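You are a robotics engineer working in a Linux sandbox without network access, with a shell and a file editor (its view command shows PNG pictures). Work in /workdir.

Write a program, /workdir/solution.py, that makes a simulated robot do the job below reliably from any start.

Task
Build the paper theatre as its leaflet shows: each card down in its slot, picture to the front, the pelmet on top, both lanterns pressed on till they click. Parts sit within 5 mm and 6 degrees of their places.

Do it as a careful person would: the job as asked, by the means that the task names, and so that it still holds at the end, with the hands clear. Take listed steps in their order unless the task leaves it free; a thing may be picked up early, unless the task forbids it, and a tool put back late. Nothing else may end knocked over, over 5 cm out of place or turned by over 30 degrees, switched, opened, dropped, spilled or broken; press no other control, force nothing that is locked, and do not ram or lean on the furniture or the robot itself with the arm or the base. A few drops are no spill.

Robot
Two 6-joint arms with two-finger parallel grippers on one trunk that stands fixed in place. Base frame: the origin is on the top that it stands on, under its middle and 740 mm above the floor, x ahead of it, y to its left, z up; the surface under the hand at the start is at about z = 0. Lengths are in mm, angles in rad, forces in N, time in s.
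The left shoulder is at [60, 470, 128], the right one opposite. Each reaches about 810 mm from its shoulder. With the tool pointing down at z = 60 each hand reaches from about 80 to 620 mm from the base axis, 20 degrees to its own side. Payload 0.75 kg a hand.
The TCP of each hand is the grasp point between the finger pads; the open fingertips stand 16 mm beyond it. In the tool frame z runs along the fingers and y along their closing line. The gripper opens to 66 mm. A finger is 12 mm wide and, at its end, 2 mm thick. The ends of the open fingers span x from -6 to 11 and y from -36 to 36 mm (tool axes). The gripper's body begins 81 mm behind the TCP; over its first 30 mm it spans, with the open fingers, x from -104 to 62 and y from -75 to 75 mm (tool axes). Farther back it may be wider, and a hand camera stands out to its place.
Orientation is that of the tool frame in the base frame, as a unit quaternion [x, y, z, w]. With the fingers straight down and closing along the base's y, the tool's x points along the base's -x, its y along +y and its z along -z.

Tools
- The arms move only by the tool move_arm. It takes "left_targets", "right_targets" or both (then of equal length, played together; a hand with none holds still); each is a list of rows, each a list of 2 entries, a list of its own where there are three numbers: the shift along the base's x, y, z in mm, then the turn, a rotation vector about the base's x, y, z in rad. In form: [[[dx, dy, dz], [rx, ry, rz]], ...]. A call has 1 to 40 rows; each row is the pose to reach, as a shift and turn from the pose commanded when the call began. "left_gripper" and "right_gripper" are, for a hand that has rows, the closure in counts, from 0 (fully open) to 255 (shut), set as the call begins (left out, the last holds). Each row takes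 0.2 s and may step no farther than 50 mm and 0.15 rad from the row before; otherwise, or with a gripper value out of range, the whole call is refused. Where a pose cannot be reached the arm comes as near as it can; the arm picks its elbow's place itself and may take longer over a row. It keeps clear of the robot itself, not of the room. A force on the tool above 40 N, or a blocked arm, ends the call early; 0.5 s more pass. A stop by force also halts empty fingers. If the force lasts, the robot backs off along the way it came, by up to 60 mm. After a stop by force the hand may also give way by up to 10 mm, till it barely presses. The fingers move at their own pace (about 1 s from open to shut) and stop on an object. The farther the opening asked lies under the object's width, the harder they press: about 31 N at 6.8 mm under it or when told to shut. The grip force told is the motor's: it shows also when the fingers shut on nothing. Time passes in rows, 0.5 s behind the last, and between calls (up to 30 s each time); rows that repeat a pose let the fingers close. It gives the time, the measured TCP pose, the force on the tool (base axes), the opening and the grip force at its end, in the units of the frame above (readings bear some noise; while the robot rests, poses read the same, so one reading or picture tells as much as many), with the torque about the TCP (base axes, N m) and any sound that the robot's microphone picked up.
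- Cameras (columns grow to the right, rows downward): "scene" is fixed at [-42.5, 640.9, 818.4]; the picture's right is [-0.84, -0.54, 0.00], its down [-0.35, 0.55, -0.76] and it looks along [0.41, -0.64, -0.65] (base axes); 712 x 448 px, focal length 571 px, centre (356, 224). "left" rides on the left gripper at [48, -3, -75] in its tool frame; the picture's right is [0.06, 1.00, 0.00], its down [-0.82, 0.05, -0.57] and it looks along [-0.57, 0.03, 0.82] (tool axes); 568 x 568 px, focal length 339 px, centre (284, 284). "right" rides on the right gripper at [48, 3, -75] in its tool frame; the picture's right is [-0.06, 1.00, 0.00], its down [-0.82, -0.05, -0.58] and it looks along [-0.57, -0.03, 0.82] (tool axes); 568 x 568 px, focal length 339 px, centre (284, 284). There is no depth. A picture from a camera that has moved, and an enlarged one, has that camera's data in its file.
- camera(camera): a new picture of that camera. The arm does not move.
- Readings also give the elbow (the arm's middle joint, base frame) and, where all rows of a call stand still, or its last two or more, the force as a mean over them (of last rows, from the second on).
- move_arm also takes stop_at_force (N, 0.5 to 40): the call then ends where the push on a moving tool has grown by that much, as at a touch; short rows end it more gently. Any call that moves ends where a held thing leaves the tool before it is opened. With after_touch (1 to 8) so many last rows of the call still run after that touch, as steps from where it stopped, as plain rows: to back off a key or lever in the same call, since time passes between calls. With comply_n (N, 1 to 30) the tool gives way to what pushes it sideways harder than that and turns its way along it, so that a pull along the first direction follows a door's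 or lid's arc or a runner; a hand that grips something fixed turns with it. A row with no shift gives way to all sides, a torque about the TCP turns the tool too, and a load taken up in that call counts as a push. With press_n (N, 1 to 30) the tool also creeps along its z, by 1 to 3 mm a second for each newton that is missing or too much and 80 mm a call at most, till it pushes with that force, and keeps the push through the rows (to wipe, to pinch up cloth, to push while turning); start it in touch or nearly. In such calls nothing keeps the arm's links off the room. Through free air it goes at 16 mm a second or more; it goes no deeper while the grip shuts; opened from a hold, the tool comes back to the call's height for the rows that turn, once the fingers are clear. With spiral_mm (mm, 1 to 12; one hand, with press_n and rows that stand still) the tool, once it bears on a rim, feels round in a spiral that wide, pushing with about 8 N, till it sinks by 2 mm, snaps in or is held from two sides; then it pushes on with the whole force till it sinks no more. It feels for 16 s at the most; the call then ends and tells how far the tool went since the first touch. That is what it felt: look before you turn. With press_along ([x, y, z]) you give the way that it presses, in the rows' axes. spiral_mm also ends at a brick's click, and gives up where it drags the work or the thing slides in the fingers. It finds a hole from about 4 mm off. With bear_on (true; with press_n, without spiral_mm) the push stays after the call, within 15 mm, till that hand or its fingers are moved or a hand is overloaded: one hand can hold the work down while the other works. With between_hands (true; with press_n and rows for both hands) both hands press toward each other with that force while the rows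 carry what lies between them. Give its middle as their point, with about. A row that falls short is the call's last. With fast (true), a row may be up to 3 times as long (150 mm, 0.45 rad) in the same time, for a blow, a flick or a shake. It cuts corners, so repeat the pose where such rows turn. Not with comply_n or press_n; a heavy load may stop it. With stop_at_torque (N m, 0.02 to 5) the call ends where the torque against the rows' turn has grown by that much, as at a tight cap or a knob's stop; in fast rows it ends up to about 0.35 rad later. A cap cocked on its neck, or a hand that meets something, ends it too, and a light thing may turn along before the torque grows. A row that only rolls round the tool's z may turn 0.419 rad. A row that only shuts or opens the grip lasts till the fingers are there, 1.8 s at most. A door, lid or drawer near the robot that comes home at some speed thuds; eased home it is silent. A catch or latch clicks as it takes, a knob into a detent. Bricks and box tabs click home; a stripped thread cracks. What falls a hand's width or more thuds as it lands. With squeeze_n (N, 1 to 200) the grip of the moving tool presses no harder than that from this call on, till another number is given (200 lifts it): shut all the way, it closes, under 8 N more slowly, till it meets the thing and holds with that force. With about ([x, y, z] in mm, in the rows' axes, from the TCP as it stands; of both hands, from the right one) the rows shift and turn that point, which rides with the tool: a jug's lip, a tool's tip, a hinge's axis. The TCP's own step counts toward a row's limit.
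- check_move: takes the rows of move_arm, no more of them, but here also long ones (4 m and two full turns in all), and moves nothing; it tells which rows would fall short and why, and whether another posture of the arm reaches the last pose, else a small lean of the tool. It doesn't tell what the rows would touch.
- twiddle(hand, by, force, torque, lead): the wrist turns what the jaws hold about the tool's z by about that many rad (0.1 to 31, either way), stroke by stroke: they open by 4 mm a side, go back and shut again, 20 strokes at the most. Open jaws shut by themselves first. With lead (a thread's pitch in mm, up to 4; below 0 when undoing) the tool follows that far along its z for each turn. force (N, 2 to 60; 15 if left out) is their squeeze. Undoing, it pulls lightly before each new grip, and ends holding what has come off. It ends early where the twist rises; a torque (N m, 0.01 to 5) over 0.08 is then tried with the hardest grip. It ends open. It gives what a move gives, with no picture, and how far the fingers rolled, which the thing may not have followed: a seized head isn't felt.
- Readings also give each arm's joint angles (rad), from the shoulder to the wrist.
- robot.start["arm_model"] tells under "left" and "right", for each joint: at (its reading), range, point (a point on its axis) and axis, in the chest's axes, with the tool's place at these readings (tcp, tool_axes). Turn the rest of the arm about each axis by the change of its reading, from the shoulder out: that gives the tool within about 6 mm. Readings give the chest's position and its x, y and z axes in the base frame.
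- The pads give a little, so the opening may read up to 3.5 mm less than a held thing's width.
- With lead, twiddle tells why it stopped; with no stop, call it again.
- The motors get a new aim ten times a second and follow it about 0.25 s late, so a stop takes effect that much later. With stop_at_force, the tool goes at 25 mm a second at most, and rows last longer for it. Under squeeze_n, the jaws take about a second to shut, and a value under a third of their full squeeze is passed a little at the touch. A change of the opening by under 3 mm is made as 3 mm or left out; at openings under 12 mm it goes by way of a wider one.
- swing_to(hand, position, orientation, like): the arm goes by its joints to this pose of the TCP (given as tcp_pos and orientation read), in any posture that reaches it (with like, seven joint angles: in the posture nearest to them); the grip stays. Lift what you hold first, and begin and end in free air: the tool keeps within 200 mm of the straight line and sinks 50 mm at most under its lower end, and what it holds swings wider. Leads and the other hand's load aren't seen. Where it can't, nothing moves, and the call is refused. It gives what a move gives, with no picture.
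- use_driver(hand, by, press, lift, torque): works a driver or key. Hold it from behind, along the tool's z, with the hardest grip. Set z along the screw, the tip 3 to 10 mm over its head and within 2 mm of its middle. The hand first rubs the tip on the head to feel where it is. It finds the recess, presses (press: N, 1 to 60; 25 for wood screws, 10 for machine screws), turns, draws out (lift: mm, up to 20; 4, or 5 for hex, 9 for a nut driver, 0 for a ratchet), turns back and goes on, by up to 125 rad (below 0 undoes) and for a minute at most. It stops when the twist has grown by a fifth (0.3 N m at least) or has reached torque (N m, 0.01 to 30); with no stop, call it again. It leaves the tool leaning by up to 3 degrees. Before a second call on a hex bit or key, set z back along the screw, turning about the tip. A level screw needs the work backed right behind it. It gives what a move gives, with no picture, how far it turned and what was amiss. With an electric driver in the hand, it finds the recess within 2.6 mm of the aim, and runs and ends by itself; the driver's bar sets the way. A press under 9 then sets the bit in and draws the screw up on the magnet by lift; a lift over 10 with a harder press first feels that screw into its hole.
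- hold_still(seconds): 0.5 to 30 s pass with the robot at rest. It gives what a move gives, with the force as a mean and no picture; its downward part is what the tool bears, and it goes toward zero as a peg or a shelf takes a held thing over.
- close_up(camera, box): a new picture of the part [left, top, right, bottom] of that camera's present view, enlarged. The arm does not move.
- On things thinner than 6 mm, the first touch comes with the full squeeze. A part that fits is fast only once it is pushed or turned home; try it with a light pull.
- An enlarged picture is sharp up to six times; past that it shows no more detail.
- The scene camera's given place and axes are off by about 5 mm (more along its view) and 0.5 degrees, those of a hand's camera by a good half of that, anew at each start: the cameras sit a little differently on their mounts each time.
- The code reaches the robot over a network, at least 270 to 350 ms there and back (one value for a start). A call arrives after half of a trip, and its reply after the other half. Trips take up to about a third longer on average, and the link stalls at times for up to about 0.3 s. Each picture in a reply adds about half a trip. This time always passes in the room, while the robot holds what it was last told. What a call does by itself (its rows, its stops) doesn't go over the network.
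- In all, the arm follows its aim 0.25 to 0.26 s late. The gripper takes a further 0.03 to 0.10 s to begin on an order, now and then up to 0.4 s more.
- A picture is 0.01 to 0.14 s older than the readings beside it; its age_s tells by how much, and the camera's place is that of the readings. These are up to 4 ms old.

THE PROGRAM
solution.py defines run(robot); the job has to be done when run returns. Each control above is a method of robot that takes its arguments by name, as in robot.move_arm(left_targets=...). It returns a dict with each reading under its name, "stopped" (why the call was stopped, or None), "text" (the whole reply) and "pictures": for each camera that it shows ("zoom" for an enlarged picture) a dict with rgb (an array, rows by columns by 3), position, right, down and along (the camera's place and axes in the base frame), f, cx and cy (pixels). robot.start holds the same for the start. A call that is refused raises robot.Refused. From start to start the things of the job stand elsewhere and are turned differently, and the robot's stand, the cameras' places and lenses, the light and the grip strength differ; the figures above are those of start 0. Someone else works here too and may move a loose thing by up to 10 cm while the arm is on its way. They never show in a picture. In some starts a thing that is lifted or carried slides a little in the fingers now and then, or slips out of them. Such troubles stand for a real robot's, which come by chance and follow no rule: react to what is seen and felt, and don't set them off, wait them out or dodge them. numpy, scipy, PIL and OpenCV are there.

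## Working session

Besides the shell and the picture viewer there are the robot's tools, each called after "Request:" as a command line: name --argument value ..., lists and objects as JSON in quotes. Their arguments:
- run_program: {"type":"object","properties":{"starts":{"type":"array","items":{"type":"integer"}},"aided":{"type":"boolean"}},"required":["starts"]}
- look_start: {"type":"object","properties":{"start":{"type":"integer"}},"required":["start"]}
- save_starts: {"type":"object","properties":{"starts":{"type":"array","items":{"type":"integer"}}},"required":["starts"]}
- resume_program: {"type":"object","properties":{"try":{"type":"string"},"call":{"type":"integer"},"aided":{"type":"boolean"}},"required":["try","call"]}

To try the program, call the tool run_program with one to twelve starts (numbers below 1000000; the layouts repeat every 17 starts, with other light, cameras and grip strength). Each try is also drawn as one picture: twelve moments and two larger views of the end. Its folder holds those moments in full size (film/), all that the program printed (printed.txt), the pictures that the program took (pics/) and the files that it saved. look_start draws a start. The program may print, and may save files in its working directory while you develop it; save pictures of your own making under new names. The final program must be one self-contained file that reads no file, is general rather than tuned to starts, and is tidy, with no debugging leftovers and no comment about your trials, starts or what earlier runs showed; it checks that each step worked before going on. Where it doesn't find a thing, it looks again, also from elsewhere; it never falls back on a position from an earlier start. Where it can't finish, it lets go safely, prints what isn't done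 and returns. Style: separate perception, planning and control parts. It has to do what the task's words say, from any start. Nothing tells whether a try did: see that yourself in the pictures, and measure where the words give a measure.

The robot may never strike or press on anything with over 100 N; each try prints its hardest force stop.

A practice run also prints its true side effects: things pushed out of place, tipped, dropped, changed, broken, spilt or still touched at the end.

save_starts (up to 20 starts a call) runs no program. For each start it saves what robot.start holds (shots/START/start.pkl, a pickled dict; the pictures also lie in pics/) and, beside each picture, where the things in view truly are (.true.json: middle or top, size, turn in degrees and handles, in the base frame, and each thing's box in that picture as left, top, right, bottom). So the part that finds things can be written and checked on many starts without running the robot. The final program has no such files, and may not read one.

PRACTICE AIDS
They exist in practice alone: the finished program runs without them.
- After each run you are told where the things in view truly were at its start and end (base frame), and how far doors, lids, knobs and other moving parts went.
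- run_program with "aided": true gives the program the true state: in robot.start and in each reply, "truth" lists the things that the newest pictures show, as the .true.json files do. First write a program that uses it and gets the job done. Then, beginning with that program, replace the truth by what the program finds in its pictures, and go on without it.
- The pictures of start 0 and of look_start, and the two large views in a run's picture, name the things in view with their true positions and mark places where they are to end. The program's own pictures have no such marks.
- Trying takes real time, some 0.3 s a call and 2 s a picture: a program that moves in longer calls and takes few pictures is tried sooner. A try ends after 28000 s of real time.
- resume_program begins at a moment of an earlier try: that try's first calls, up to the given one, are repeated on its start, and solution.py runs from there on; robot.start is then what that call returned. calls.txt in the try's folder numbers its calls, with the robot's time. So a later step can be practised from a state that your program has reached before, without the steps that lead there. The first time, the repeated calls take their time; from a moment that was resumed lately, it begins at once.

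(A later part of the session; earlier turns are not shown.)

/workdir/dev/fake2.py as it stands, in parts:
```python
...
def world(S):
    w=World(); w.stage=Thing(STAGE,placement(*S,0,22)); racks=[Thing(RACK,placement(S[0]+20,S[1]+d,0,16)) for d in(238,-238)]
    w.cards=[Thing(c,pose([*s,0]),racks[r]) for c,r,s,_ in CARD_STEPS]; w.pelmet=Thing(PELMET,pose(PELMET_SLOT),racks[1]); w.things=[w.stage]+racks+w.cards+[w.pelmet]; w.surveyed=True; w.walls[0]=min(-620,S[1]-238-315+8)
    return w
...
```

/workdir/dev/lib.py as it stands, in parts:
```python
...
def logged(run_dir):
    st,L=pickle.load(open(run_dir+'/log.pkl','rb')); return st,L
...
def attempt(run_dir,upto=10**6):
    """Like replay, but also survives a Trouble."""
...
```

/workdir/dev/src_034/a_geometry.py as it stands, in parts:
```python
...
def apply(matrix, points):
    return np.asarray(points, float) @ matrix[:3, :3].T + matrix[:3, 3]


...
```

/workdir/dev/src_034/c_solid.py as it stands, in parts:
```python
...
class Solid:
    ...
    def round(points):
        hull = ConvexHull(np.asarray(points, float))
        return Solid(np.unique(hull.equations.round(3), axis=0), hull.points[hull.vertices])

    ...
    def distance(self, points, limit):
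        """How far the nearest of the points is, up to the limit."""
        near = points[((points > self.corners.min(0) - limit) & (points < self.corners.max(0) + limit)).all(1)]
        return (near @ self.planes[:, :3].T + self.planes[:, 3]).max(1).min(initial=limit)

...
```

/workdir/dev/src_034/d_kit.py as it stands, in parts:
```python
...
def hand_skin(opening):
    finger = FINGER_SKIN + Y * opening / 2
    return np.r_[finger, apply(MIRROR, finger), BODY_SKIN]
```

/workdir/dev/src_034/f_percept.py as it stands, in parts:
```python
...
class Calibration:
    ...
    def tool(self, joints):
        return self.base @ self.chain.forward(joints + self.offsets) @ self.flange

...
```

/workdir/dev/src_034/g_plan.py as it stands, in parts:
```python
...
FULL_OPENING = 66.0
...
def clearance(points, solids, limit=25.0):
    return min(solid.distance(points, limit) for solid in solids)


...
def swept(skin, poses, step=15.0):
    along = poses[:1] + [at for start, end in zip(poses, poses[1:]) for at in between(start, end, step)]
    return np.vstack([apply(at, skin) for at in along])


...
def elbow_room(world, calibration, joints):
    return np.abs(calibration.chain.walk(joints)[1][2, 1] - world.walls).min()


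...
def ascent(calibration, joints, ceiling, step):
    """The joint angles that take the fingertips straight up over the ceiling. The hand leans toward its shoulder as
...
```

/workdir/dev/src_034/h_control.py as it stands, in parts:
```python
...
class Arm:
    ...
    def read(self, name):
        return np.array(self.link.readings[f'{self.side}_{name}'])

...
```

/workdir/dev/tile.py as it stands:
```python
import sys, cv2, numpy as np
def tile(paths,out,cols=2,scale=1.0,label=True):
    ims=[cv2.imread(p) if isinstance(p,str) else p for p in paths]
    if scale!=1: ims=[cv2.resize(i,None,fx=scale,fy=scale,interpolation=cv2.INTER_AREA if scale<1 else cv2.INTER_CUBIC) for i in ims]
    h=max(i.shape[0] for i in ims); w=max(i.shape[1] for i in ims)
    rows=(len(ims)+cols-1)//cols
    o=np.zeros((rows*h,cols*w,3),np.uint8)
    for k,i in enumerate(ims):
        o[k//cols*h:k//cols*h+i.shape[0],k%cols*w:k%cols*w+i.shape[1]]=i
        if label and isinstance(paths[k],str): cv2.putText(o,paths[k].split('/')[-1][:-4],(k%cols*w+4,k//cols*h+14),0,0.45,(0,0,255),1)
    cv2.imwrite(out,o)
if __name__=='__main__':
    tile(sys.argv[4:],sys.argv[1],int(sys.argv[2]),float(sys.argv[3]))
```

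```bash
cd /workdir && cat src/k_build.py src/h_control.py
```

```text
# ======================================================================================================
# The job: the leaflet's steps
# ======================================================================================================


class Builder:
    def __init__(self, robot):
        self.crew = Crew(robot)
        self.world = self.crew.world
        self.lanterns = []    # those that were last seen loose

    def find_stage_again(self):
        stage = self.world.stage
        for arm in self.crew.viewers(Edges.of([ring(130, 0)], 15).moved(stage.pose)):
            found = self.crew.stage_seen(arm, self.crew.hiders(arm))
            if found is not None:
                stage.local = level(found)
                return
        raise Trouble('the stage is nowhere in sight')

    def find_card_again(self, card):
        for arm in self.crew.viewers(card.kind.edges.moved(card.pose), self.world.solids(card, card.board)):
            view = arm.look(card.solid.corners, 40)
            share = find_standing(view, card.kind, card.pose, self.crew.hiders(arm, card), reach=10)[1]
            note('again', card.kind.name, share)
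            if share and share > 0.5:
                return
        raise Trouble(f'the {card.kind.name} is no longer in its slot')

    def spot_lantern(self, looks_before):
        """Looks for a loose lantern, each time from elsewhere: where one was last, then round the boards."""
        world, crew = self.world, self.crew
        world.things = [thing for thing in world.things if thing.kind is not LANTERN or thing.board is world.stage]
        taken = [thing.pose[:3, 3] for thing in world.things if thing.kind is LANTERN]
        places = [lantern.pose[:3, 3] for lantern in self.lanterns if lantern.board is None][:1]
        places += [apply(world.pelmet.board.pose, [x, y, 0]) for x, y in ((-80, 0), (-140, 90), (-120, -90))]
        places += [apply(world.stage.pose, [x, y, 0]) for x, y in ((-130, -50), (0, -50), (-130, 80))]
        for place in places:
            arm, area = crew.arm_beside(pose(place)), Edges.of([ring(70, 0) + place], 15)
            posts = list(itertools.islice(vantages(world, arm.calibration, area, [], elevations=(50, 62)), 12))
            if not posts:
                continue
            crew.travel(arm, posts[5 * looks_before % len(posts)])
            found = [Thing(LANTERN, where) for where in find_lanterns(arm.look(), world.floors_at, place, 200)
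                     if all(np.linalg.norm(where[:3, 3] - peg) > 12 for peg in taken)]
            if found:
                world.things += found
                found.sort(key=lambda one: (not upright(one.pose), np.linalg.norm(one.pose[:3, 3] - place)))
                self.lanterns = found
                return
        raise Trouble('a lantern is nowhere in sight')

    def attempt(self, plan, *details):
        """Plans a handling and carries it out. Gives what went wrong, if anything did, once the hand is free again."""
        handling = None
        try:
            handling = plan(self.crew, *details)
            return handling.carry_out()
        except FAULTS as fault:
            note('FAULT', fault, _traceback.format_exc()[-400:] if not isinstance(fault, Trouble) else '')
            if handling:
                handling.abandon()
            return fault

    def fit_lantern(self, peg):
        fault, looks = None, itertools.count()
        for _ in range(12):
            if not isinstance(fault, Misjudged):
                persist(lambda: self.spot_lantern(next(looks)))
            lantern = self.lanterns[0]
            if not upright(lantern.pose):
                fault = self.attempt(Righting, lantern) or Trouble('a lantern does not stand up')
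                continue
            fault = self.attempt(LanternErrand, lantern, pose([*peg, 0]))
            if fault is None:
                return
            if lantern.board is not None:
                break
            if not isinstance(fault, Misjudged):
                self.find_stage_again()
        raise fault

    def fit_card(self, errand, card, place):
        for _ in range(4):
            fault = self.attempt(errand, card, pose(place))
            if fault is None:
                return
            self.find_stage_again()
            self.find_card_again(card)
        raise fault

    def steps(self):
        """The leaflet's steps: what each is called, and what does it."""
        cards = [(card.name, lambda i=i, slot=slot: self.fit_card(CardErrand, self.world.cards[i], [*slot, 0]))
                 for i, (card, _, _, slot) in enumerate(CARD_STEPS)]
        return ([('lantern', functools.partial(self.fit_lantern, peg)) for peg in PEGS] + cards
                + [('pelmet', lambda: self.fit_card(PelmetErrand, self.world.pelmet, PELMET_PLACE))])

    def build(self):
        left = self.steps()
        try:
            Survey(self.crew).carry_out()
            while left:
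                left[0][1]()
                left.pop(0)
        except FAULTS as fault:
            note('GIVE UP', _traceback.format_exc()[-600:])
            print(f'Stopped: {fault}. Not done: {", ".join(name for name, _ in left)}.')
        else:
            print('The theatre is built.')
        self.stand_back()

    def stand_back(self):
        for arm in self.crew.arms.values():
            try:
                self.crew.park(arm)
            except FAULTS as fault:
                print(f'The {arm.side} arm stays where it is: {fault}.')


def run(robot):
    Builder(robot).build()
# ======================================================================================================
# Control: the arms, their grippers and their cameras
# ======================================================================================================

PLAY = np.array([0.002, 0.017, 0.007, 0.002, 0.003, 0.002])   # how far friction lets each joint trail its aim
ROW_SHIFT, ROW_TURN, MOST_ROWS = 48.0, 0.14, 40
SINKING_DRAG = 8.0    # N: the most that friction alone shows of upward force while a hand sinks


class Link:
    """The robot, its latest readings and the clicks that it has heard."""

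    def __init__(self, robot):
        self.robot, self.readings, self.clicks = robot, robot.start, 0

    def call(self, name, **arguments):
        try:
            reply = getattr(self.robot, name)(**arguments)
        except self.robot.Refused as refusal:
            raise Trouble(f'the robot refused a call: {refusal}') from refusal
        if 'left_tcp_pos' in reply:
            self.readings = reply
        self.clicks += any(sound in str(reply.get('heard')) for sound in ('click', 'snap'))
        note('HEARD', reply['heard']) if reply.get('heard') else None
        return reply


def camera_pose(picture):
    axes = np.c_[picture['right'], picture['down'], picture['along']]
    return pose(picture['position'], Rotation.from_matrix(axes).as_matrix())


class Arm:
    """One arm. Its poses are true ones: it makes up for its calibration and for the friction in its joints."""

    def __init__(self, link, side):
        start = link.robot.start
        self.link, self.side = link, side
        self.chain = Chain(start['arm_model'][side], pose(start['chest position']))
        self.lens = View(start['pictures'][side], None)
        self.calibration = Calibration(self.chain, inverse(self.told_tool()) @ camera_pose(start['pictures'][side]))
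        self.aim = self.joints
        self.sag = np.zeros(6)

    def read(self, name):
        return np.array(self.link.readings[f'{self.side}_{name}'])

    def told_tool(self):
        return pose(self.read('tcp_pos'), Rotation.from_quat(self.read('orientation')).as_matrix())

    @property
    def joints(self):
        """The joint angles, worked out from the tool's pose, which is read more finely."""
        angles = self.read('joint angles')[self.chain.moving]
        solved = self.chain.solve(self.told_tool(), angles)
        return angles if solved is None else solved

    @property
    def tool(self):
        return self.calibration.tool(self.joints)

    @property
    def opening(self):
        return float(self.read('gripper_width'))

    def look(self, points=None, margin=20.0):
        """A new view, enlarged to these points if any are given."""
        camera = self.calibration.camera(self.joints)
        if points is None:
            return View(self.link.call('camera', camera=self.side)['pictures'][self.side], camera)
        pixels = self.lens.pixels(apply(inverse(camera), points + margin * unit(points - points.mean(0))))
        half = np.clip(np.ptp(pixels, axis=0).max() / 2, self.lens.size[0] / 10, self.lens.size[0] / 2)
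        middle = np.clip((pixels.min(0) + pixels.max(0)) / 2, half, self.lens.size - half)
        corners = [int(value) for value in np.r_[middle - half, middle + half]]
        return View(self.link.call('close_up', camera=self.side, box=corners)['pictures']['zoom'], camera)

    def rows_between(self, start, end):
        """Joint aims from one to the other, no farther apart than rows may be."""
        for count in itertools.count(1):
            aims = np.linspace(start, end, count + 1)
            tools = [self.chain.forward(aim) for aim in aims]
            steps = np.array([gap(*pair) for pair in zip(tools, tools[1:])]).reshape(-1, 2, 3)
            if (np.linalg.norm(steps, axis=2) < [ROW_SHIFT, ROW_TURN]).all():
                return list(aims[1:])

    def targets(self, aims):
        """The rows that lead from the present command through these joint aims."""
        origin, rows = self.chain.forward(self.aim), [np.zeros((2, 3))]
        for aim in aims:
            shift, rotvec = gap(origin, self.chain.forward(aim)).reshape(2, 3)
            alike = [rotvec, rotvec - 2 * np.pi * unit(rotvec)]
            rows.append(np.array([shift, min(alike, key=lambda other: np.linalg.norm(other - rows[-1][1]))]))
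        return {f'{self.side}_targets': [row.tolist() for row in rows[1:]]}

    def may_pass(self, postures):
        """Asks the robot whether it would take the arm through these postures."""
        aims = [aim for start, end in zip([self.aim] + postures, postures) for aim in np.linspace(start, end, 11)[1:]]
        return not any('fall short' in key for key in self.link.call('check_move', **self.targets(aims)))

    def send(self, aims, **options):
        """Commands these joint aims, in as many calls as it takes."""
        rows = [row for start, end in zip([self.aim] + aims, aims) for row in self.rows_between(start, end)]
        for first in range(0, len(rows), MOST_ROWS):
            batch, lead = rows[first:first + MOST_ROWS], self.aim - self.joints
            reply = self.link.call('move_arm', **self.targets(batch), **options)
            if any('out of reach' in key for key in reply):
                self.aim = self.joints + np.clip(lead, -PLAY, PLAY)
                raise Trouble(f'the {self.side} arm is barred from where it was sent')
            self.aim = self.joints if reply['stopped'] else batch[-1]
            if reply['stopped']:
                break
        return reply

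    def closure(self, opening):
        if opening is None:
            return {}
        return {f'{self.side}_gripper': int(np.clip(round(255 * (1 - opening / FULL_OPENING)), 0, 255))}

    def grip(self, opening, rows=2, **options):
        self.send([self.aim] * rows, **self.closure(opening), **options)

    def drive(self, path, free=True, rest=1, **options):
        """Takes the joints through these angles, leading each by its play. In free air it learns how they sag."""
        joints, aims = self.joints, []
        lead = np.clip((self.aim - joints - self.sag) / PLAY, -1, 1)
        for goal in path:
            before, lead = lead, np.where(np.abs(goal - joints) > 0.0005, np.sign(goal - joints), lead)
            if not aims and np.abs((lead - before) * PLAY).max() > 0.01:
                aims.append(joints + self.sag + lead * PLAY)
            aims.append(goal + self.sag + lead * PLAY)
            joints = goal
        reply = self.send(aims + aims[-1:] * rest, **options)
        if reply['stopped']:
            raise Trouble(f'the {self.side} arm was {reply["stopped"]}')
        if free:
            self.sag = self.sag + 0.7 * np.where(np.abs(lead) == 1, joints - self.joints, 0)

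    def follow(self, tools, step=40.0, **options):
        """Moves the tool through these poses in straight lines."""
        self.drive(straight(self.calibration, self.joints, tools, step), **options)

    def nudge(self, point, shift, rotvec=(0, 0, 0)):
        """Shifts a point that rides with the tool. The wrist follows turns only coarsely, so none is added unasked."""
        command, jacobian = self.chain.jacobian(self.aim)
        at = self.calibration.tool(self.aim) @ pose(point)
        slopes = np.array([gap(at, self.calibration.tool(self.aim + step) @ pose(point))[:3]
                           for step in 1e-3 * np.linalg.inv(jacobian).T]).T * 1e3
        change = np.r_[np.linalg.solve(slopes[:, :3], shift - slopes[:, 3:] @ rotvec), rotvec]
        aim = self.chain.solve(nudged(command, change), self.aim)
        if aim is None:
            raise Trouble(f'the {self.side} arm cannot reach that far')
        rows = list(np.linspace(self.aim, aim, int(np.linalg.norm(shift) / 2.5) + 2)[1:])
        return self.send(rows + [aim])

    def miss(self, tool, point):
        """The shift and turn that would bring the tool, at a point that rides with it, to this pose."""
        return gap(self.tool @ pose(point), tool @ pose(point))

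    def sidle(self, shift, across):
        """Makes good a shift along one direction by way of the waist, which moves most finely."""
        tangent = unit(np.cross(Z, self.tool[:3, 3] - self.chain.points[0]))
        step = np.clip(shift / (tangent @ across), -4, 4)
        self.nudge(FINGERTIP, tangent * (step + 0.3 * np.sign(step)))

    def trim(self, tool, point, across, leeway=(0.02, 0.02, 0.02)):
        """Comes down close to a pose, turned as that within the leeway, and sets it right along one direction."""
        self.follow([shifted(tool, Z * 3)], step=12)
        for count in range(12):
            miss = self.miss(tool, point)
            note('    trim', miss * [1, 1, 1, 57, 57, 57])
            turns, sideways = np.abs(miss[3:]) / leeway, abs(miss[:3] @ np.cross(Z, across))
            if count < 8 and (turns.max() > 1 or miss[2] < -3.5 or sideways > 1.8):
                self.nudge(point, miss[:3] * [0.8, 0.8, 0.6 * (miss[2] < -1.5)], miss[3:] * (turns > 0.6))
            elif abs(miss[:3] @ across) > 0.6:
                self.sidle(miss[:3] @ across, across)
            else:
                break

    def bears(self):
        return self.read('contact_force')[2] > SINKING_DRAG

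    def lower(self, point, target, slack=1.0, steer=0.5, leeway=0.0):
        """Lowers a point that rides with the tool to a target, or till it bears on something, and steers out this
        share of any drift beyond the leeway. Gives what is left."""
        now, lag = apply(self.tool, point), 0.0
        stride = max(3.0, 0.01 * np.linalg.norm(now[:2] - self.chain.points[0, :2]))
        for _ in range(int((now[2] - target[2]) / stride) + 8):
            if now[2] < target[2] + 0.8 or lag > 1.5 * slack * stride:
                break
            step, drift = min(stride, now[2] - target[2] + 1), (now - target)[:2]
            stopped = self.nudge(point, np.r_[steer * (np.clip(drift, -leeway, leeway) - drift), -step])['stopped']
            before, now = now, apply(self.tool, point)
            lag = np.inf if stopped else max(0.0, lag + step + now[2] - before[2]) * self.bears()
            note('    lower', now - target, lag, self.read('contact_force'))
        return now[2] - target[2]

    def press(self, point, target, force):
        """Presses a point that rides with the tool down toward a target, till this force or a click."""
        clicks = self.link.clicks
        for _ in range(22):
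            miss = target - apply(self.tool, point)
            if self.link.clicks > clicks or self.read('contact_force')[2] > SINKING_DRAG + force or miss[2] > 0:
                break
            if self.nudge(point, np.r_[miss[:2] - np.clip(miss[:2], -0.4, 0.4), -1.3])['stopped']:
                break
            note('    press', apply(self.tool, point) - target, self.opening, self.read('contact_force'))
```

```bash
cd /workdir && cat > /tmp/t59.py <<'EOF'
exec(open('/workdir/dev/lib.py').read())
import pickle
st,L=logged('runs/034_start59')
print(len(L))
print(open('runs/034_start59/notes.txt').read()[:2500])
print(st['right_tcp_pos'],st['left_tcp_pos'])
EOF
python3 /tmp/t59.py; cat src/d_kit.py
```

```text
32
[10] AGAIN an arm has no clear way
[20] AGAIN an arm has no clear way
[30] GIVE UP n.py", line 1462, in persist
    return action()
  File "solution.py", line 1604, in calibrate_arms
    stage = self.calibrate(right, self.discover_stage())
  File "solution.py", line 1561, in calibrate
    self.crew.travel(arm, goal)
    ~~~~~~~~~~~~~~~~^^^^^^^^^^^
  File "solution.py", line 1511, in travel
    path, other = route(self.world, arm.calibration, arm.joints, goal), self.other(arm)
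                  ~~~~~^^^^^^^^^^^^^^^^^^^^^^^^^^^^^^^^^^^^^^^^^^^^^^^
  File "solution.py", line 1060, in route
    raise Trouble('an arm has no clear way')
<run_path>.Trouble: an arm has no clear way


[296.1, -295.4, 327.0] [289.4, 15.6, 214.2]
# ======================================================================================================
# The kit and the hand. A card's frame lies at the middle of its shoulders, with its picture toward -x.
# Outlines are given as (right, up) on the picture; a board's frame lies at the middle of its top.
# ======================================================================================================

TAB_DEPTH = 12.0
STAGE_TOP, RACK_TOP = 22.0, 16.0


def on_face(line, x):
    return np.array([(x, -right, up) for right, up in line], float)


def closed(line):
    return line + line[:1]


def symmetric(right_half):
    return closed(right_half + [(-right, up) for right, up in right_half[::-1]])


def grass(half_width):
    return [(half_width, 0), (half_width, 3), (half_width - 4, 5.2)]


def star(right, up, radius):
    angles = np.arange(11) * np.pi / 5
    return list([right, up] + np.c_[np.sin(angles), np.cos(angles)] * radius * np.resize([1, 0.42], (11, 1)))


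def ring(radius, height):
    angles = np.arange(32) * np.pi / 16
    return np.c_[radius * np.cos(angles), radius * np.sin(angles), np.full(32, height)]


class Card:
    """A kind of card: its painted outlines, the length of its tab and where fingertips may take it."""
    foot, depth = -Z * TAB_DEPTH, TAB_DEPTH    # its lowest point, and how far that goes in
    tilts, yaws = np.radians(range(0, 49, 8)), [0.0]    # of the hand that takes it
    toll = 3.6    # the room in mm that a tilt of one rad is worth
    slip = spread([0.03, 2, 3], [10, 0.02, 0.02])    # how far from where it is thought to be it may sit in the fingers

    def __init__(self, name, paint, tab, grips, thickness=3.0):
        self.name, self.tab, self.grips, self.thickness = name, tab, on_face(grips, 0), thickness
        self.opening = thickness + (11 if grips[0][1] < 90 and thickness < 5 else 20)
        outline = np.vstack(paint)
        self.height = outline[:, 1].max()
        self.edges = Edges.of([on_face(line, -self.thickness / 2) for line in paint], np.ptp(outline, axis=0).sum() / 70)
        faces = np.r_[on_face(outline, -self.thickness / 2), on_face(outline, self.thickness / 2)]
        self.solid = Solid.round(faces)
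        self.skin = np.r_[self.solid.skin(8), box([0], [-tab / 2, 0, tab / 2], [-TAB_DEPTH])]
        tab_line = [(-tab / 2, 0), (-tab / 2, -TAB_DEPTH), (tab / 2, -TAB_DEPTH), (tab / 2, 0)]
        self.border = Edges.of([on_face(line, 0) for line in (paint[0], tab_line)], 0.5).points

    def edges_from(self, eye):
        """The edges that show from a point in the card's frame."""
        return self.edges


class Pelmet(Card):
    """The thick card with a groove in its underside. Its red reaches round its top and ends as far as a seam."""
    OUTLINE = symmetric([(99.6, -9.35), (99.6, 13.7), (42.8, 13.7), (37.8, 20.1), (29.9, 24.7), (19.9, 27.6), (8, 29.3)])
    TRIM = [[(100, 9.65), (-100, 9.65)], [(-100, 11.6), (100, 11.6)], star(21.9, 16.6, 3.5), star(-21.9, 16.6, 3.5)]
    SEAM = 7.2    # behind the face
    slip = spread([1.5, 2, 3], [10, 0.5, 0.5])

    def __init__(self):
        super().__init__('pelmet', [self.OUTLINE] + self.TRIM, 200, [(0, 8)], 11.0)
        face = -self.thickness / 2
        rim = [on_face(self.OUTLINE[:-1], face)]
        self.rim = Edges.of(rim, 4, tone=GREEN) + Edges.of([rim[0][:2], rim[0][-2:]], 1.5, tone=GREEN)
        self.trim = Edges.of([on_face(line, face) for line in self.TRIM + [self.OUTLINE[-2:]]], 6, tone=GREEN)
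        self.crest = Solid.round(np.r_[rim[0][2:-2], rim[0][2:-2] + X * self.thickness])

    def edges_from(self, eye):
        facing = ((eye - self.rim.points) * np.cross(X, self.rim.along)).sum(1) > 0
        edges = self.trim + self.rim[~facing] + self.rim[facing].moved(pose(X * self.SEAM))
        return edges[edges.seen_from(eye, [self.crest], -0.2)]


FLOWER_BED = Card('flower bed', [symmetric([
    (56, 0), (56, 11), (53.6, 15.7), (48, 17.8), (42.7, 16), (39.5, 18.8), (36, 19.7), (32.5, 18.8), (29.4, 16.1),
    (24, 17.8), (18.6, 16.1), (15.5, 18.8), (12, 19.7), (8.5, 18.8), (5.4, 16.1), (1.5, 17.6)])],
    90, [(0, 7), (-24, 7), (24, 7)])
GOOSE = Card('goose', [
    [(-5, 5.8), (-12, 5.2), (-16, 3), (-16, 0)] + grass(16) + [(3, 5.9), (2.9, 11.6), (5, 12.4), (9.7, 15.6), (12.1, 21),
     (12.6, 27), (11.6, 34), (11.3, 41), (11.9, 45), (18.4, 46.4), (13.2, 48.9), (11.7, 51.4), (8.8, 52.4), (5.3, 50.7),
     (3.2, 47), (3.4, 38), (3, 30.6), (1.4, 27.8), (-4, 26.6), (-12, 26.3), (-18.6, 27.1), (-16.3, 20.4), (-12.2, 15.1),
     (-4.9, 11.6), (-5, 5.8)],
    closed([(-13, 23.6), (-9, 18.5), (-4, 16.3), (0, 16), (3.5, 18), (5, 21.3), (2, 23.5), (-4, 24.7)]),
    [(1.1, 11.3), (1.1, 5.9), (-3.1, 5.9), (-3.1, 11.3)]],
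    24, [(7.5, 30)])
OWL = Card('owl', [symmetric(grass(16) + [
    (6.1, 5.7), (6.1, 9.4), (10, 12.5), (12.6, 17.2), (14.5, 15.9), (17.5, 16), (19.2, 19.5), (18.7, 24), (16.3, 29),
    (12.8, 31.2), (10.8, 35.2), (6.8, 39.2), (1.1, 53.3), (2.4, 55.5), (1.2, 57.7)])],
    26, [(0, 32)])
CAKE = Card('cake', [symmetric([
    (13, 0), (13, 3), (3, 3), (3, 11.8), (20, 11.8), (20, 15), (17, 15), (17, 29.7), (12, 29.7), (12, 42.7),
    (7.5, 42.7), (7.5, 52.7), (1.3, 52.7), (1.3, 62), (2, 65.5), (0.7, 68.5)])],
    20, [(0, 38)])
HILLS = Card('hills', [closed([
    (-84, 0), (84, 0), (84, 38.7), (73, 42.2), (60, 44.8), (45, 45.8), (30, 44.7), (16, 41.5), (4, 37), (-6, 44),
    (-17, 49.3), (-30, 52.8), (-42, 53.7), (-56, 52.5), (-70, 48.2), (-84, 40)])],
    130, [(-42, 40), (45, 32), (-60, 38), (62, 32)])
FIR = Card('fir tree', [symmetric(grass(16.2) + [
    (3, 6), (3, 15.3), (22.6, 16.8), (11.2, 34.2), (19.2, 35), (9.9, 51.5), (15.2, 52.2), (7.8, 67.8), (10.7, 68.3),
    (0.1, 99.8)])],
    28, [(0, 72)])
BLOSSOM = Card('blossom tree', [closed([(-4.7, 5.9), (-10.2, 5.2), (-14.2, 3), (-14.2, 0)] + grass(14.2) + [
    (4.7, 5.9), (3.2, 20), (3.1, 50.4), (9.3, 50), (14.3, 51.8), (17.8, 57), (17.8, 62.7), (14.7, 68.3), (14.2, 76),
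    (15.8, 79.5), (16.2, 85.2), (13, 90.4), (7.4, 93.3), (2.4, 92.5), (-1.9, 89.9), (-7.6, 90), (-11.9, 88.8),
    (-15.9, 85.2), (-16.9, 79.5), (-15.2, 74), (-14.9, 67), (-17.8, 60.8), (-17.6, 55.2), (-14.4, 50.2), (-8.8, 48),
    (-3.1, 49), (-3.2, 20)])],
    22, [(0, 74), (0, 80)])
SKY = Card('night sky', [symmetric([(84, 0), (84, 111), (82, 116), (77, 118)])], 150, [(0, 98), (-45, 98), (45, 98)])
DRAPE = [(-11.2, 0), (11.2, 0), (9.5, 12), (7, 25), (3, 36), (2.4, 40), (2.7, 44), (5.5, 51), (13, 66), (20, 84),
         (24.5, 98), (26.6, 109), (26.8, 122), (-11.2, 122)]
LEFT_CURTAIN = Card('left curtain', [closed(DRAPE)], 18, [(5, 102)])
RIGHT_CURTAIN = Card('right curtain', [closed([(-right, up) for right, up in DRAPE[::-1]])], 18, [(-5, 102)])
PELMET = Pelmet()
PELMET_SLOT, PELMET_PLACE = (-35, 0, 0), (-60, 0, LEFT_CURTAIN.height)
CURTAIN_SPAN = 156.0    # between the middles of the curtains' tops


class Lantern:
    """Its frame lies at the middle of its base, with z toward its cap."""
    name, thickness, opening, height = 'lantern', 16.0, 28.0, 21.0
    foot, depth = np.zeros(3), 8.0
    grips, toll = [Z * 5.0], 30.0
    tilts, yaws = np.radians([0, 12, 24]), np.radians(range(0, 360, 30))
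    body = np.r_[ring(8, 0), ring(8, 14.1)]
    cap = [np.r_[ring(8, 14.1), ring(3.6, 18.5)], np.r_[ring(3.6, 18.5), ring(2, 21)]]
    solid = Solid.round(np.r_[body[::4], cap[1][32::4]])
    skin, edges = solid.corners, Edges.of([ring(9, 2), ring(9, 12)], 2)


LANTERN = Lantern()

# The leaflet's cards in its order: the kind, its rack and its slot there, and its slot on the stage.
CARD_STEPS = [
    (FLOWER_BED, 0, (-85, 0), (-36, 0)),
    (GOOSE, 0, (-35, -70), (-12, 25)),
    (OWL, 0, (-35, 70), (-12, -25)),
    (CAKE, 0, (-35, 0), (12, 0)),
    (HILLS, 0, (20, 0), (36, 0)),
    (FIR, 1, (20, 0), (12, 50)),
    (FIR, 1, (85, -75), (12, -50)),
    (BLOSSOM, 1, (20, 70), (-12, 70)),
    (BLOSSOM, 1, (20, -70), (-12, -70)),
    (SKY, 0, (85, 0), (60, 0)),
    (LEFT_CURTAIN, 1, (85, 5), (-60, 83)),
    (RIGHT_CURTAIN, 1, (85, 75), (-60, -83)),
]
PEGS, PEG_RADIUS = [(-60, 34), (-60, -34)], 3.0


def slot_rim(card, x, y):
    half = card.tab / 2
    sides = [[(x + sign * 2.9, y - sign * half, 0), (x + sign * 2.9, y + sign * half, 0)] for sign in (1, -1)]
    ends = [[(x + sign * across, y + sign * (half + 1.8), 0) for across in (1.5, -1.5)] for sign in (1, -1)]
    return Edges.of(sides, min(6, card.tab / 6), floor=0.55) + Edges.of(ends, 1.5, floor=0.55)


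class Board:
    """The stage or a rack."""

    def __init__(self, name, depth, width, height):
        self.name, self.height = name, height
        x, y = depth / 2, width / 2
        self.rim = Edges.of([closed([(-x, -y, 0), (-x, y, 0), (x, y, 0), (x, -y, 0)])], 7)
        self.solid = Solid.round(box([-x, x], [-y, y], [-height, 0]))


STAGE = Board('stage', 150, 206, STAGE_TOP)
SLOT_RIMS = functools.reduce(Edges.__add__, [slot_rim(card, *slot) for card, _, _, slot in CARD_STEPS])
RACK = Board('rack', 200, 210, RACK_TOP)

# The hand, in the tool's frame. A finger's y is counted from its place at the opening.
FINGERTIP = np.array([2.6, -0.6, 16])
FINGER_LINES = [[(13.4, 13.6, -12), (7.9, 2.5, 14.5)], [(6, 0.05, 16), (-1.5, 0.05, 15.8)],
                [(-2.83, 0.21, 14), (-22.4, 5.62, -40)]]
FINGER = Solid.round(np.r_[box([-2.3, 7.6], [0, 2], [16]), box([-23, 21], [5.6, 25], [-40]),
                           box([-28, 28], [7, 26], [-52]), box([-22, 22], [8, 26], [-74])])
HAND_BODY = [Solid.round(box(*sides)) for sides in (
    ([-26, 24], [-77, 77], [-100, -74]), ([-112, -35], [-30, 30], [-142, -97]), ([-40, 36], [-36, 36], [-230, -100]))]
HAND_CAMERA = Solid.round(box([20, 64], [-14, 14], [-94, -72]))
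FINGER_SKIN = FINGER.skin(5)
BODY_SKIN = np.vstack([solid.skin(12) for solid in HAND_BODY + [HAND_CAMERA]])
MIRROR = np.diag([1.0, -1, 1, 1])


def finger_edges(opening):
    lines = [np.array(line) + Y * opening / 2 for line in FINGER_LINES]
    return Edges.of(lines + [apply(MIRROR, line[::-1]) for line in lines], 2)


def finger_solids(tool, opening):
    return [FINGER.moved(tool @ side @ pose(Y * opening / 2)) for side in (np.eye(4), MIRROR)]


def hand_solids(tool, opening):
    return finger_solids(tool, opening) + [solid.moved(tool) for solid in HAND_BODY + [HAND_CAMERA]]


def hand_skin(opening):
    finger = FINGER_SKIN + Y * opening / 2
    return np.r_[finger, apply(MIRROR, finger), BODY_SKIN]
```

```bash
cd /workdir && cat > /tmp/t49.py <<'EOF'
exec(open('/workdir/dev/lib.py').read())
import glob
for d in sorted(glob.glob('runs/034_start*')):
    st,L=logged(d)
    for i,e in enumerate(L):
        r=e[2]
        if isinstance(r,dict) and r.get('stopped'):
            print(d,i+1,e[0],r['stopped'],r.get('left_contact_force'),r.get('right_contact_force'),[k for k in e[1] if 'targets' in k])
EOF
python3 /tmp/t49.py
```

```text
runs/034_start49 104 move_arm stopped in row 2 (right hand): the force on the tool passed its limit at 40 N (the readings are from after the stop); the commanded pose is now the measured one [-0.1, -0.6, -1.6] [-4.5, -0.5, 3.6] ['right_targets']
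```

```bash
cd /workdir && cat > /tmp/t59.py <<'EOF'
exec(open('/workdir/dev/lib.py').read())
b=attempt('runs/034_start59')
w=b.world; arm=b.crew.arms['right']; c=arm.calibration
_r=route
def route(world,cal,s,g):
    try: return _r(world,cal,s,g)
    except Trouble:
        print('FAIL',s,g,cal.tool(s)[:3,3],cal.tool(g)[:3,3]); 
        obstacles, skin = world.obstacles(), hand_skin(FULL_OPENING)
        print(' elbow',elbow_room(world,cal,s),elbow_room(world,cal,g), [clearance(apply(cal.tool(j),skin),obstacles,60) for j in (s,g)])
        for by_hub in (0,1):
          for ceiling in [world.ceiling()+e for e in (0,30,70)]:
            try: up,down=[[j]+ascent(cal,j,ceiling,40) for j in (s,g)]
            except Trouble as t: print('  ',t); continue
            halfway = (up[-1] + down[-1]) / 2
            stops = [up[-1]] + [np.r_[min(halfway[0], 0.9), -0.1, 1.6, 0, 1.6, halfway[5]]] * by_hub + [down[-1]]
            across = [joints for first, last in zip(stops, stops[1:]) for joints in np.linspace(first, last, int(np.abs(first - last).max() / 0.11) + 3)]
            sw=swept(skin, [cal.tool(joints) for joints in across], 30)
            print('  ',by_hub,ceiling,[round(o.distance(sw,40)) for o in obstacles],min(elbow_room(world,cal,j) for j in up+across+down))
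        raise
b=attempt('runs/034_start59',11)
EOF
python3 /tmp/t59.py
```

```text
Stopped: an arm has no clear way. Not done: lantern, lantern, flower bed, goose, owl, cake, hills, fir tree, fir tree, blossom tree, blossom tree, night sky, left curtain, right curtain, pelmet.
FAIL [ 0.25 -0.98  2.45  0.49  1.17 -1.84] [ 1.8  -1.01  2.46 -0.63  1.37  0.07] [ 216.93 -350.32  218.08] [ 153.19 -311.1   228.67]
 elbow 96.4457387886257 67.20131861075424 [np.float64(60.0), np.float64(60.0)]
   0 164.0 [40, 40, 40, 40, 40, 40, 40, 40] 3.3543238254388825
   0 194.0 [40, 40, 40, 40, 40, 40, 40, 40] 3.3543238254388825
   0 234.0 [40, 40, 40, 40, 40, 40, 40, 40] 2.5134483886482712
   1 164.0 [40, 40, 40, 40, 40, 40, 40, 40] 7.841259482911823
   1 194.0 [40, 40, 40, 40, 40, 40, 40, 40] 7.841259482911823
   1 234.0 [40, 40, 40, 40, 40, 40, 40, 40] 4.50523617984004
```

```bash
cd /workdir && grep -n -A22 -m1 '^\[9[0-9]\]' runs/034_start49/notes.txt | cut -c1-170; awk -F'[][]' '$2>=100 && $2<=112' runs/034_start49/notes.txt | cut -c1-170
```

```text
55:[92]   sighted [ 1.47 -1.12  0.  ] 0.81
56-[94]     lower [ 0.91 -0.47 21.64] 0.00 [ 1.4 -1.7  7.5]
57-[95]     lower [ 0.84 -0.19 18.91] 0.00 [ 1.  -1.8  7.6]
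58-[96]     lower [ 0.27  0.75 15.71] 0.00 [ 2.  -1.4  7.4]
59-[97]     lower [ 0.06  0.72 12.11] 0.00 [0.3 0.3 8.3]
60-[98]     lower [0.37 0.11 9.2 ] 0.08 [ 1.6 -0.4  8.1]
61-[99]     lower [-0.06  0.26  6.5 ] 0.00 [1.7 0.6 7.8]
62-[100]     lower [-0.03  0.25  3.88] 0.38 [ 1.7 -0.4  8.4]
63-[101]     lower [0.21 0.66 1.07] 0.57 [-0.2 -2.1 13.3]
64-[102]     lower [0.35 0.64 1.09] 2.66 [-1.9 -4.8 19.2]
65-[103]     lower [0.38 0.6  1.05] 4.71 [-4.4 -6.7 26.3]
66-[104]     lower [0.26 0.65 1.29] inf [-4.5 -0.5  3.6]
67-[105] gripped 14.80 [-0.25 -0.13 -1.39 -0.99 -0.11  0.44]
68-[109]     lower [-0.03 -0.88 16.32] 0.00 [0.1 1.4 6. ]
69-[110]     lower [-0.2 -0.7 13.3] 0.00 [0.3 0.2 5.2]
70-[111]     lower [ 0.   -0.6  10.69] 0.00 [0.8 0.4 4.7]
71-[112]     lower [-0.18 -0.51  6.94] 0.00 [ 0.1 -2.6  5.1]
72-[113]     lower [0.21 0.11 4.39] 0.00 [1.6 2.6 7. ]
73-[114]     lower [0.13 0.24 1.97] 0.58 [0.3 3.4 8.9]
74-[115]     lower [0.23 0.14 1.97] 3.55 [ 0.5  3.  13.3]
75-[116]     lower [0.48 1.44 0.14] 4.69 [ 0.9  7.1 14.6]
76-[120]   lantern [243.32 -80.81  29.  ] [0. 0. 1.] 0.83
77-[120]   lantern [ 175.78 -213.34    7.  ] [0. 0. 1.] 0.74
[100]     lower [-0.03  0.25  3.88] 0.38 [ 1.7 -0.4  8.4]
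[101]     lower [0.21 0.66 1.07] 0.57 [-0.2 -2.1 13.3]
[102]     lower [0.35 0.64 1.09] 2.66 [-1.9 -4.8 19.2]
[103]     lower [0.38 0.6  1.05] 4.71 [-4.4 -6.7 26.3]
[104]     lower [0.26 0.65 1.29] inf [-4.5 -0.5  3.6]
[105] gripped 14.80 [-0.25 -0.13 -1.39 -0.99 -0.11  0.44]
[109]     lower [-0.03 -0.88 16.32] 0.00 [0.1 1.4 6. ]
[110]     lower [-0.2 -0.7 13.3] 0.00 [0.3 0.2 5.2]
[111]     lower [ 0.   -0.6  10.69] 0.00 [0.8 0.4 4.7]
[112]     lower [-0.18 -0.51  6.94] 0.00 [ 0.1 -2.6  5.1]
```

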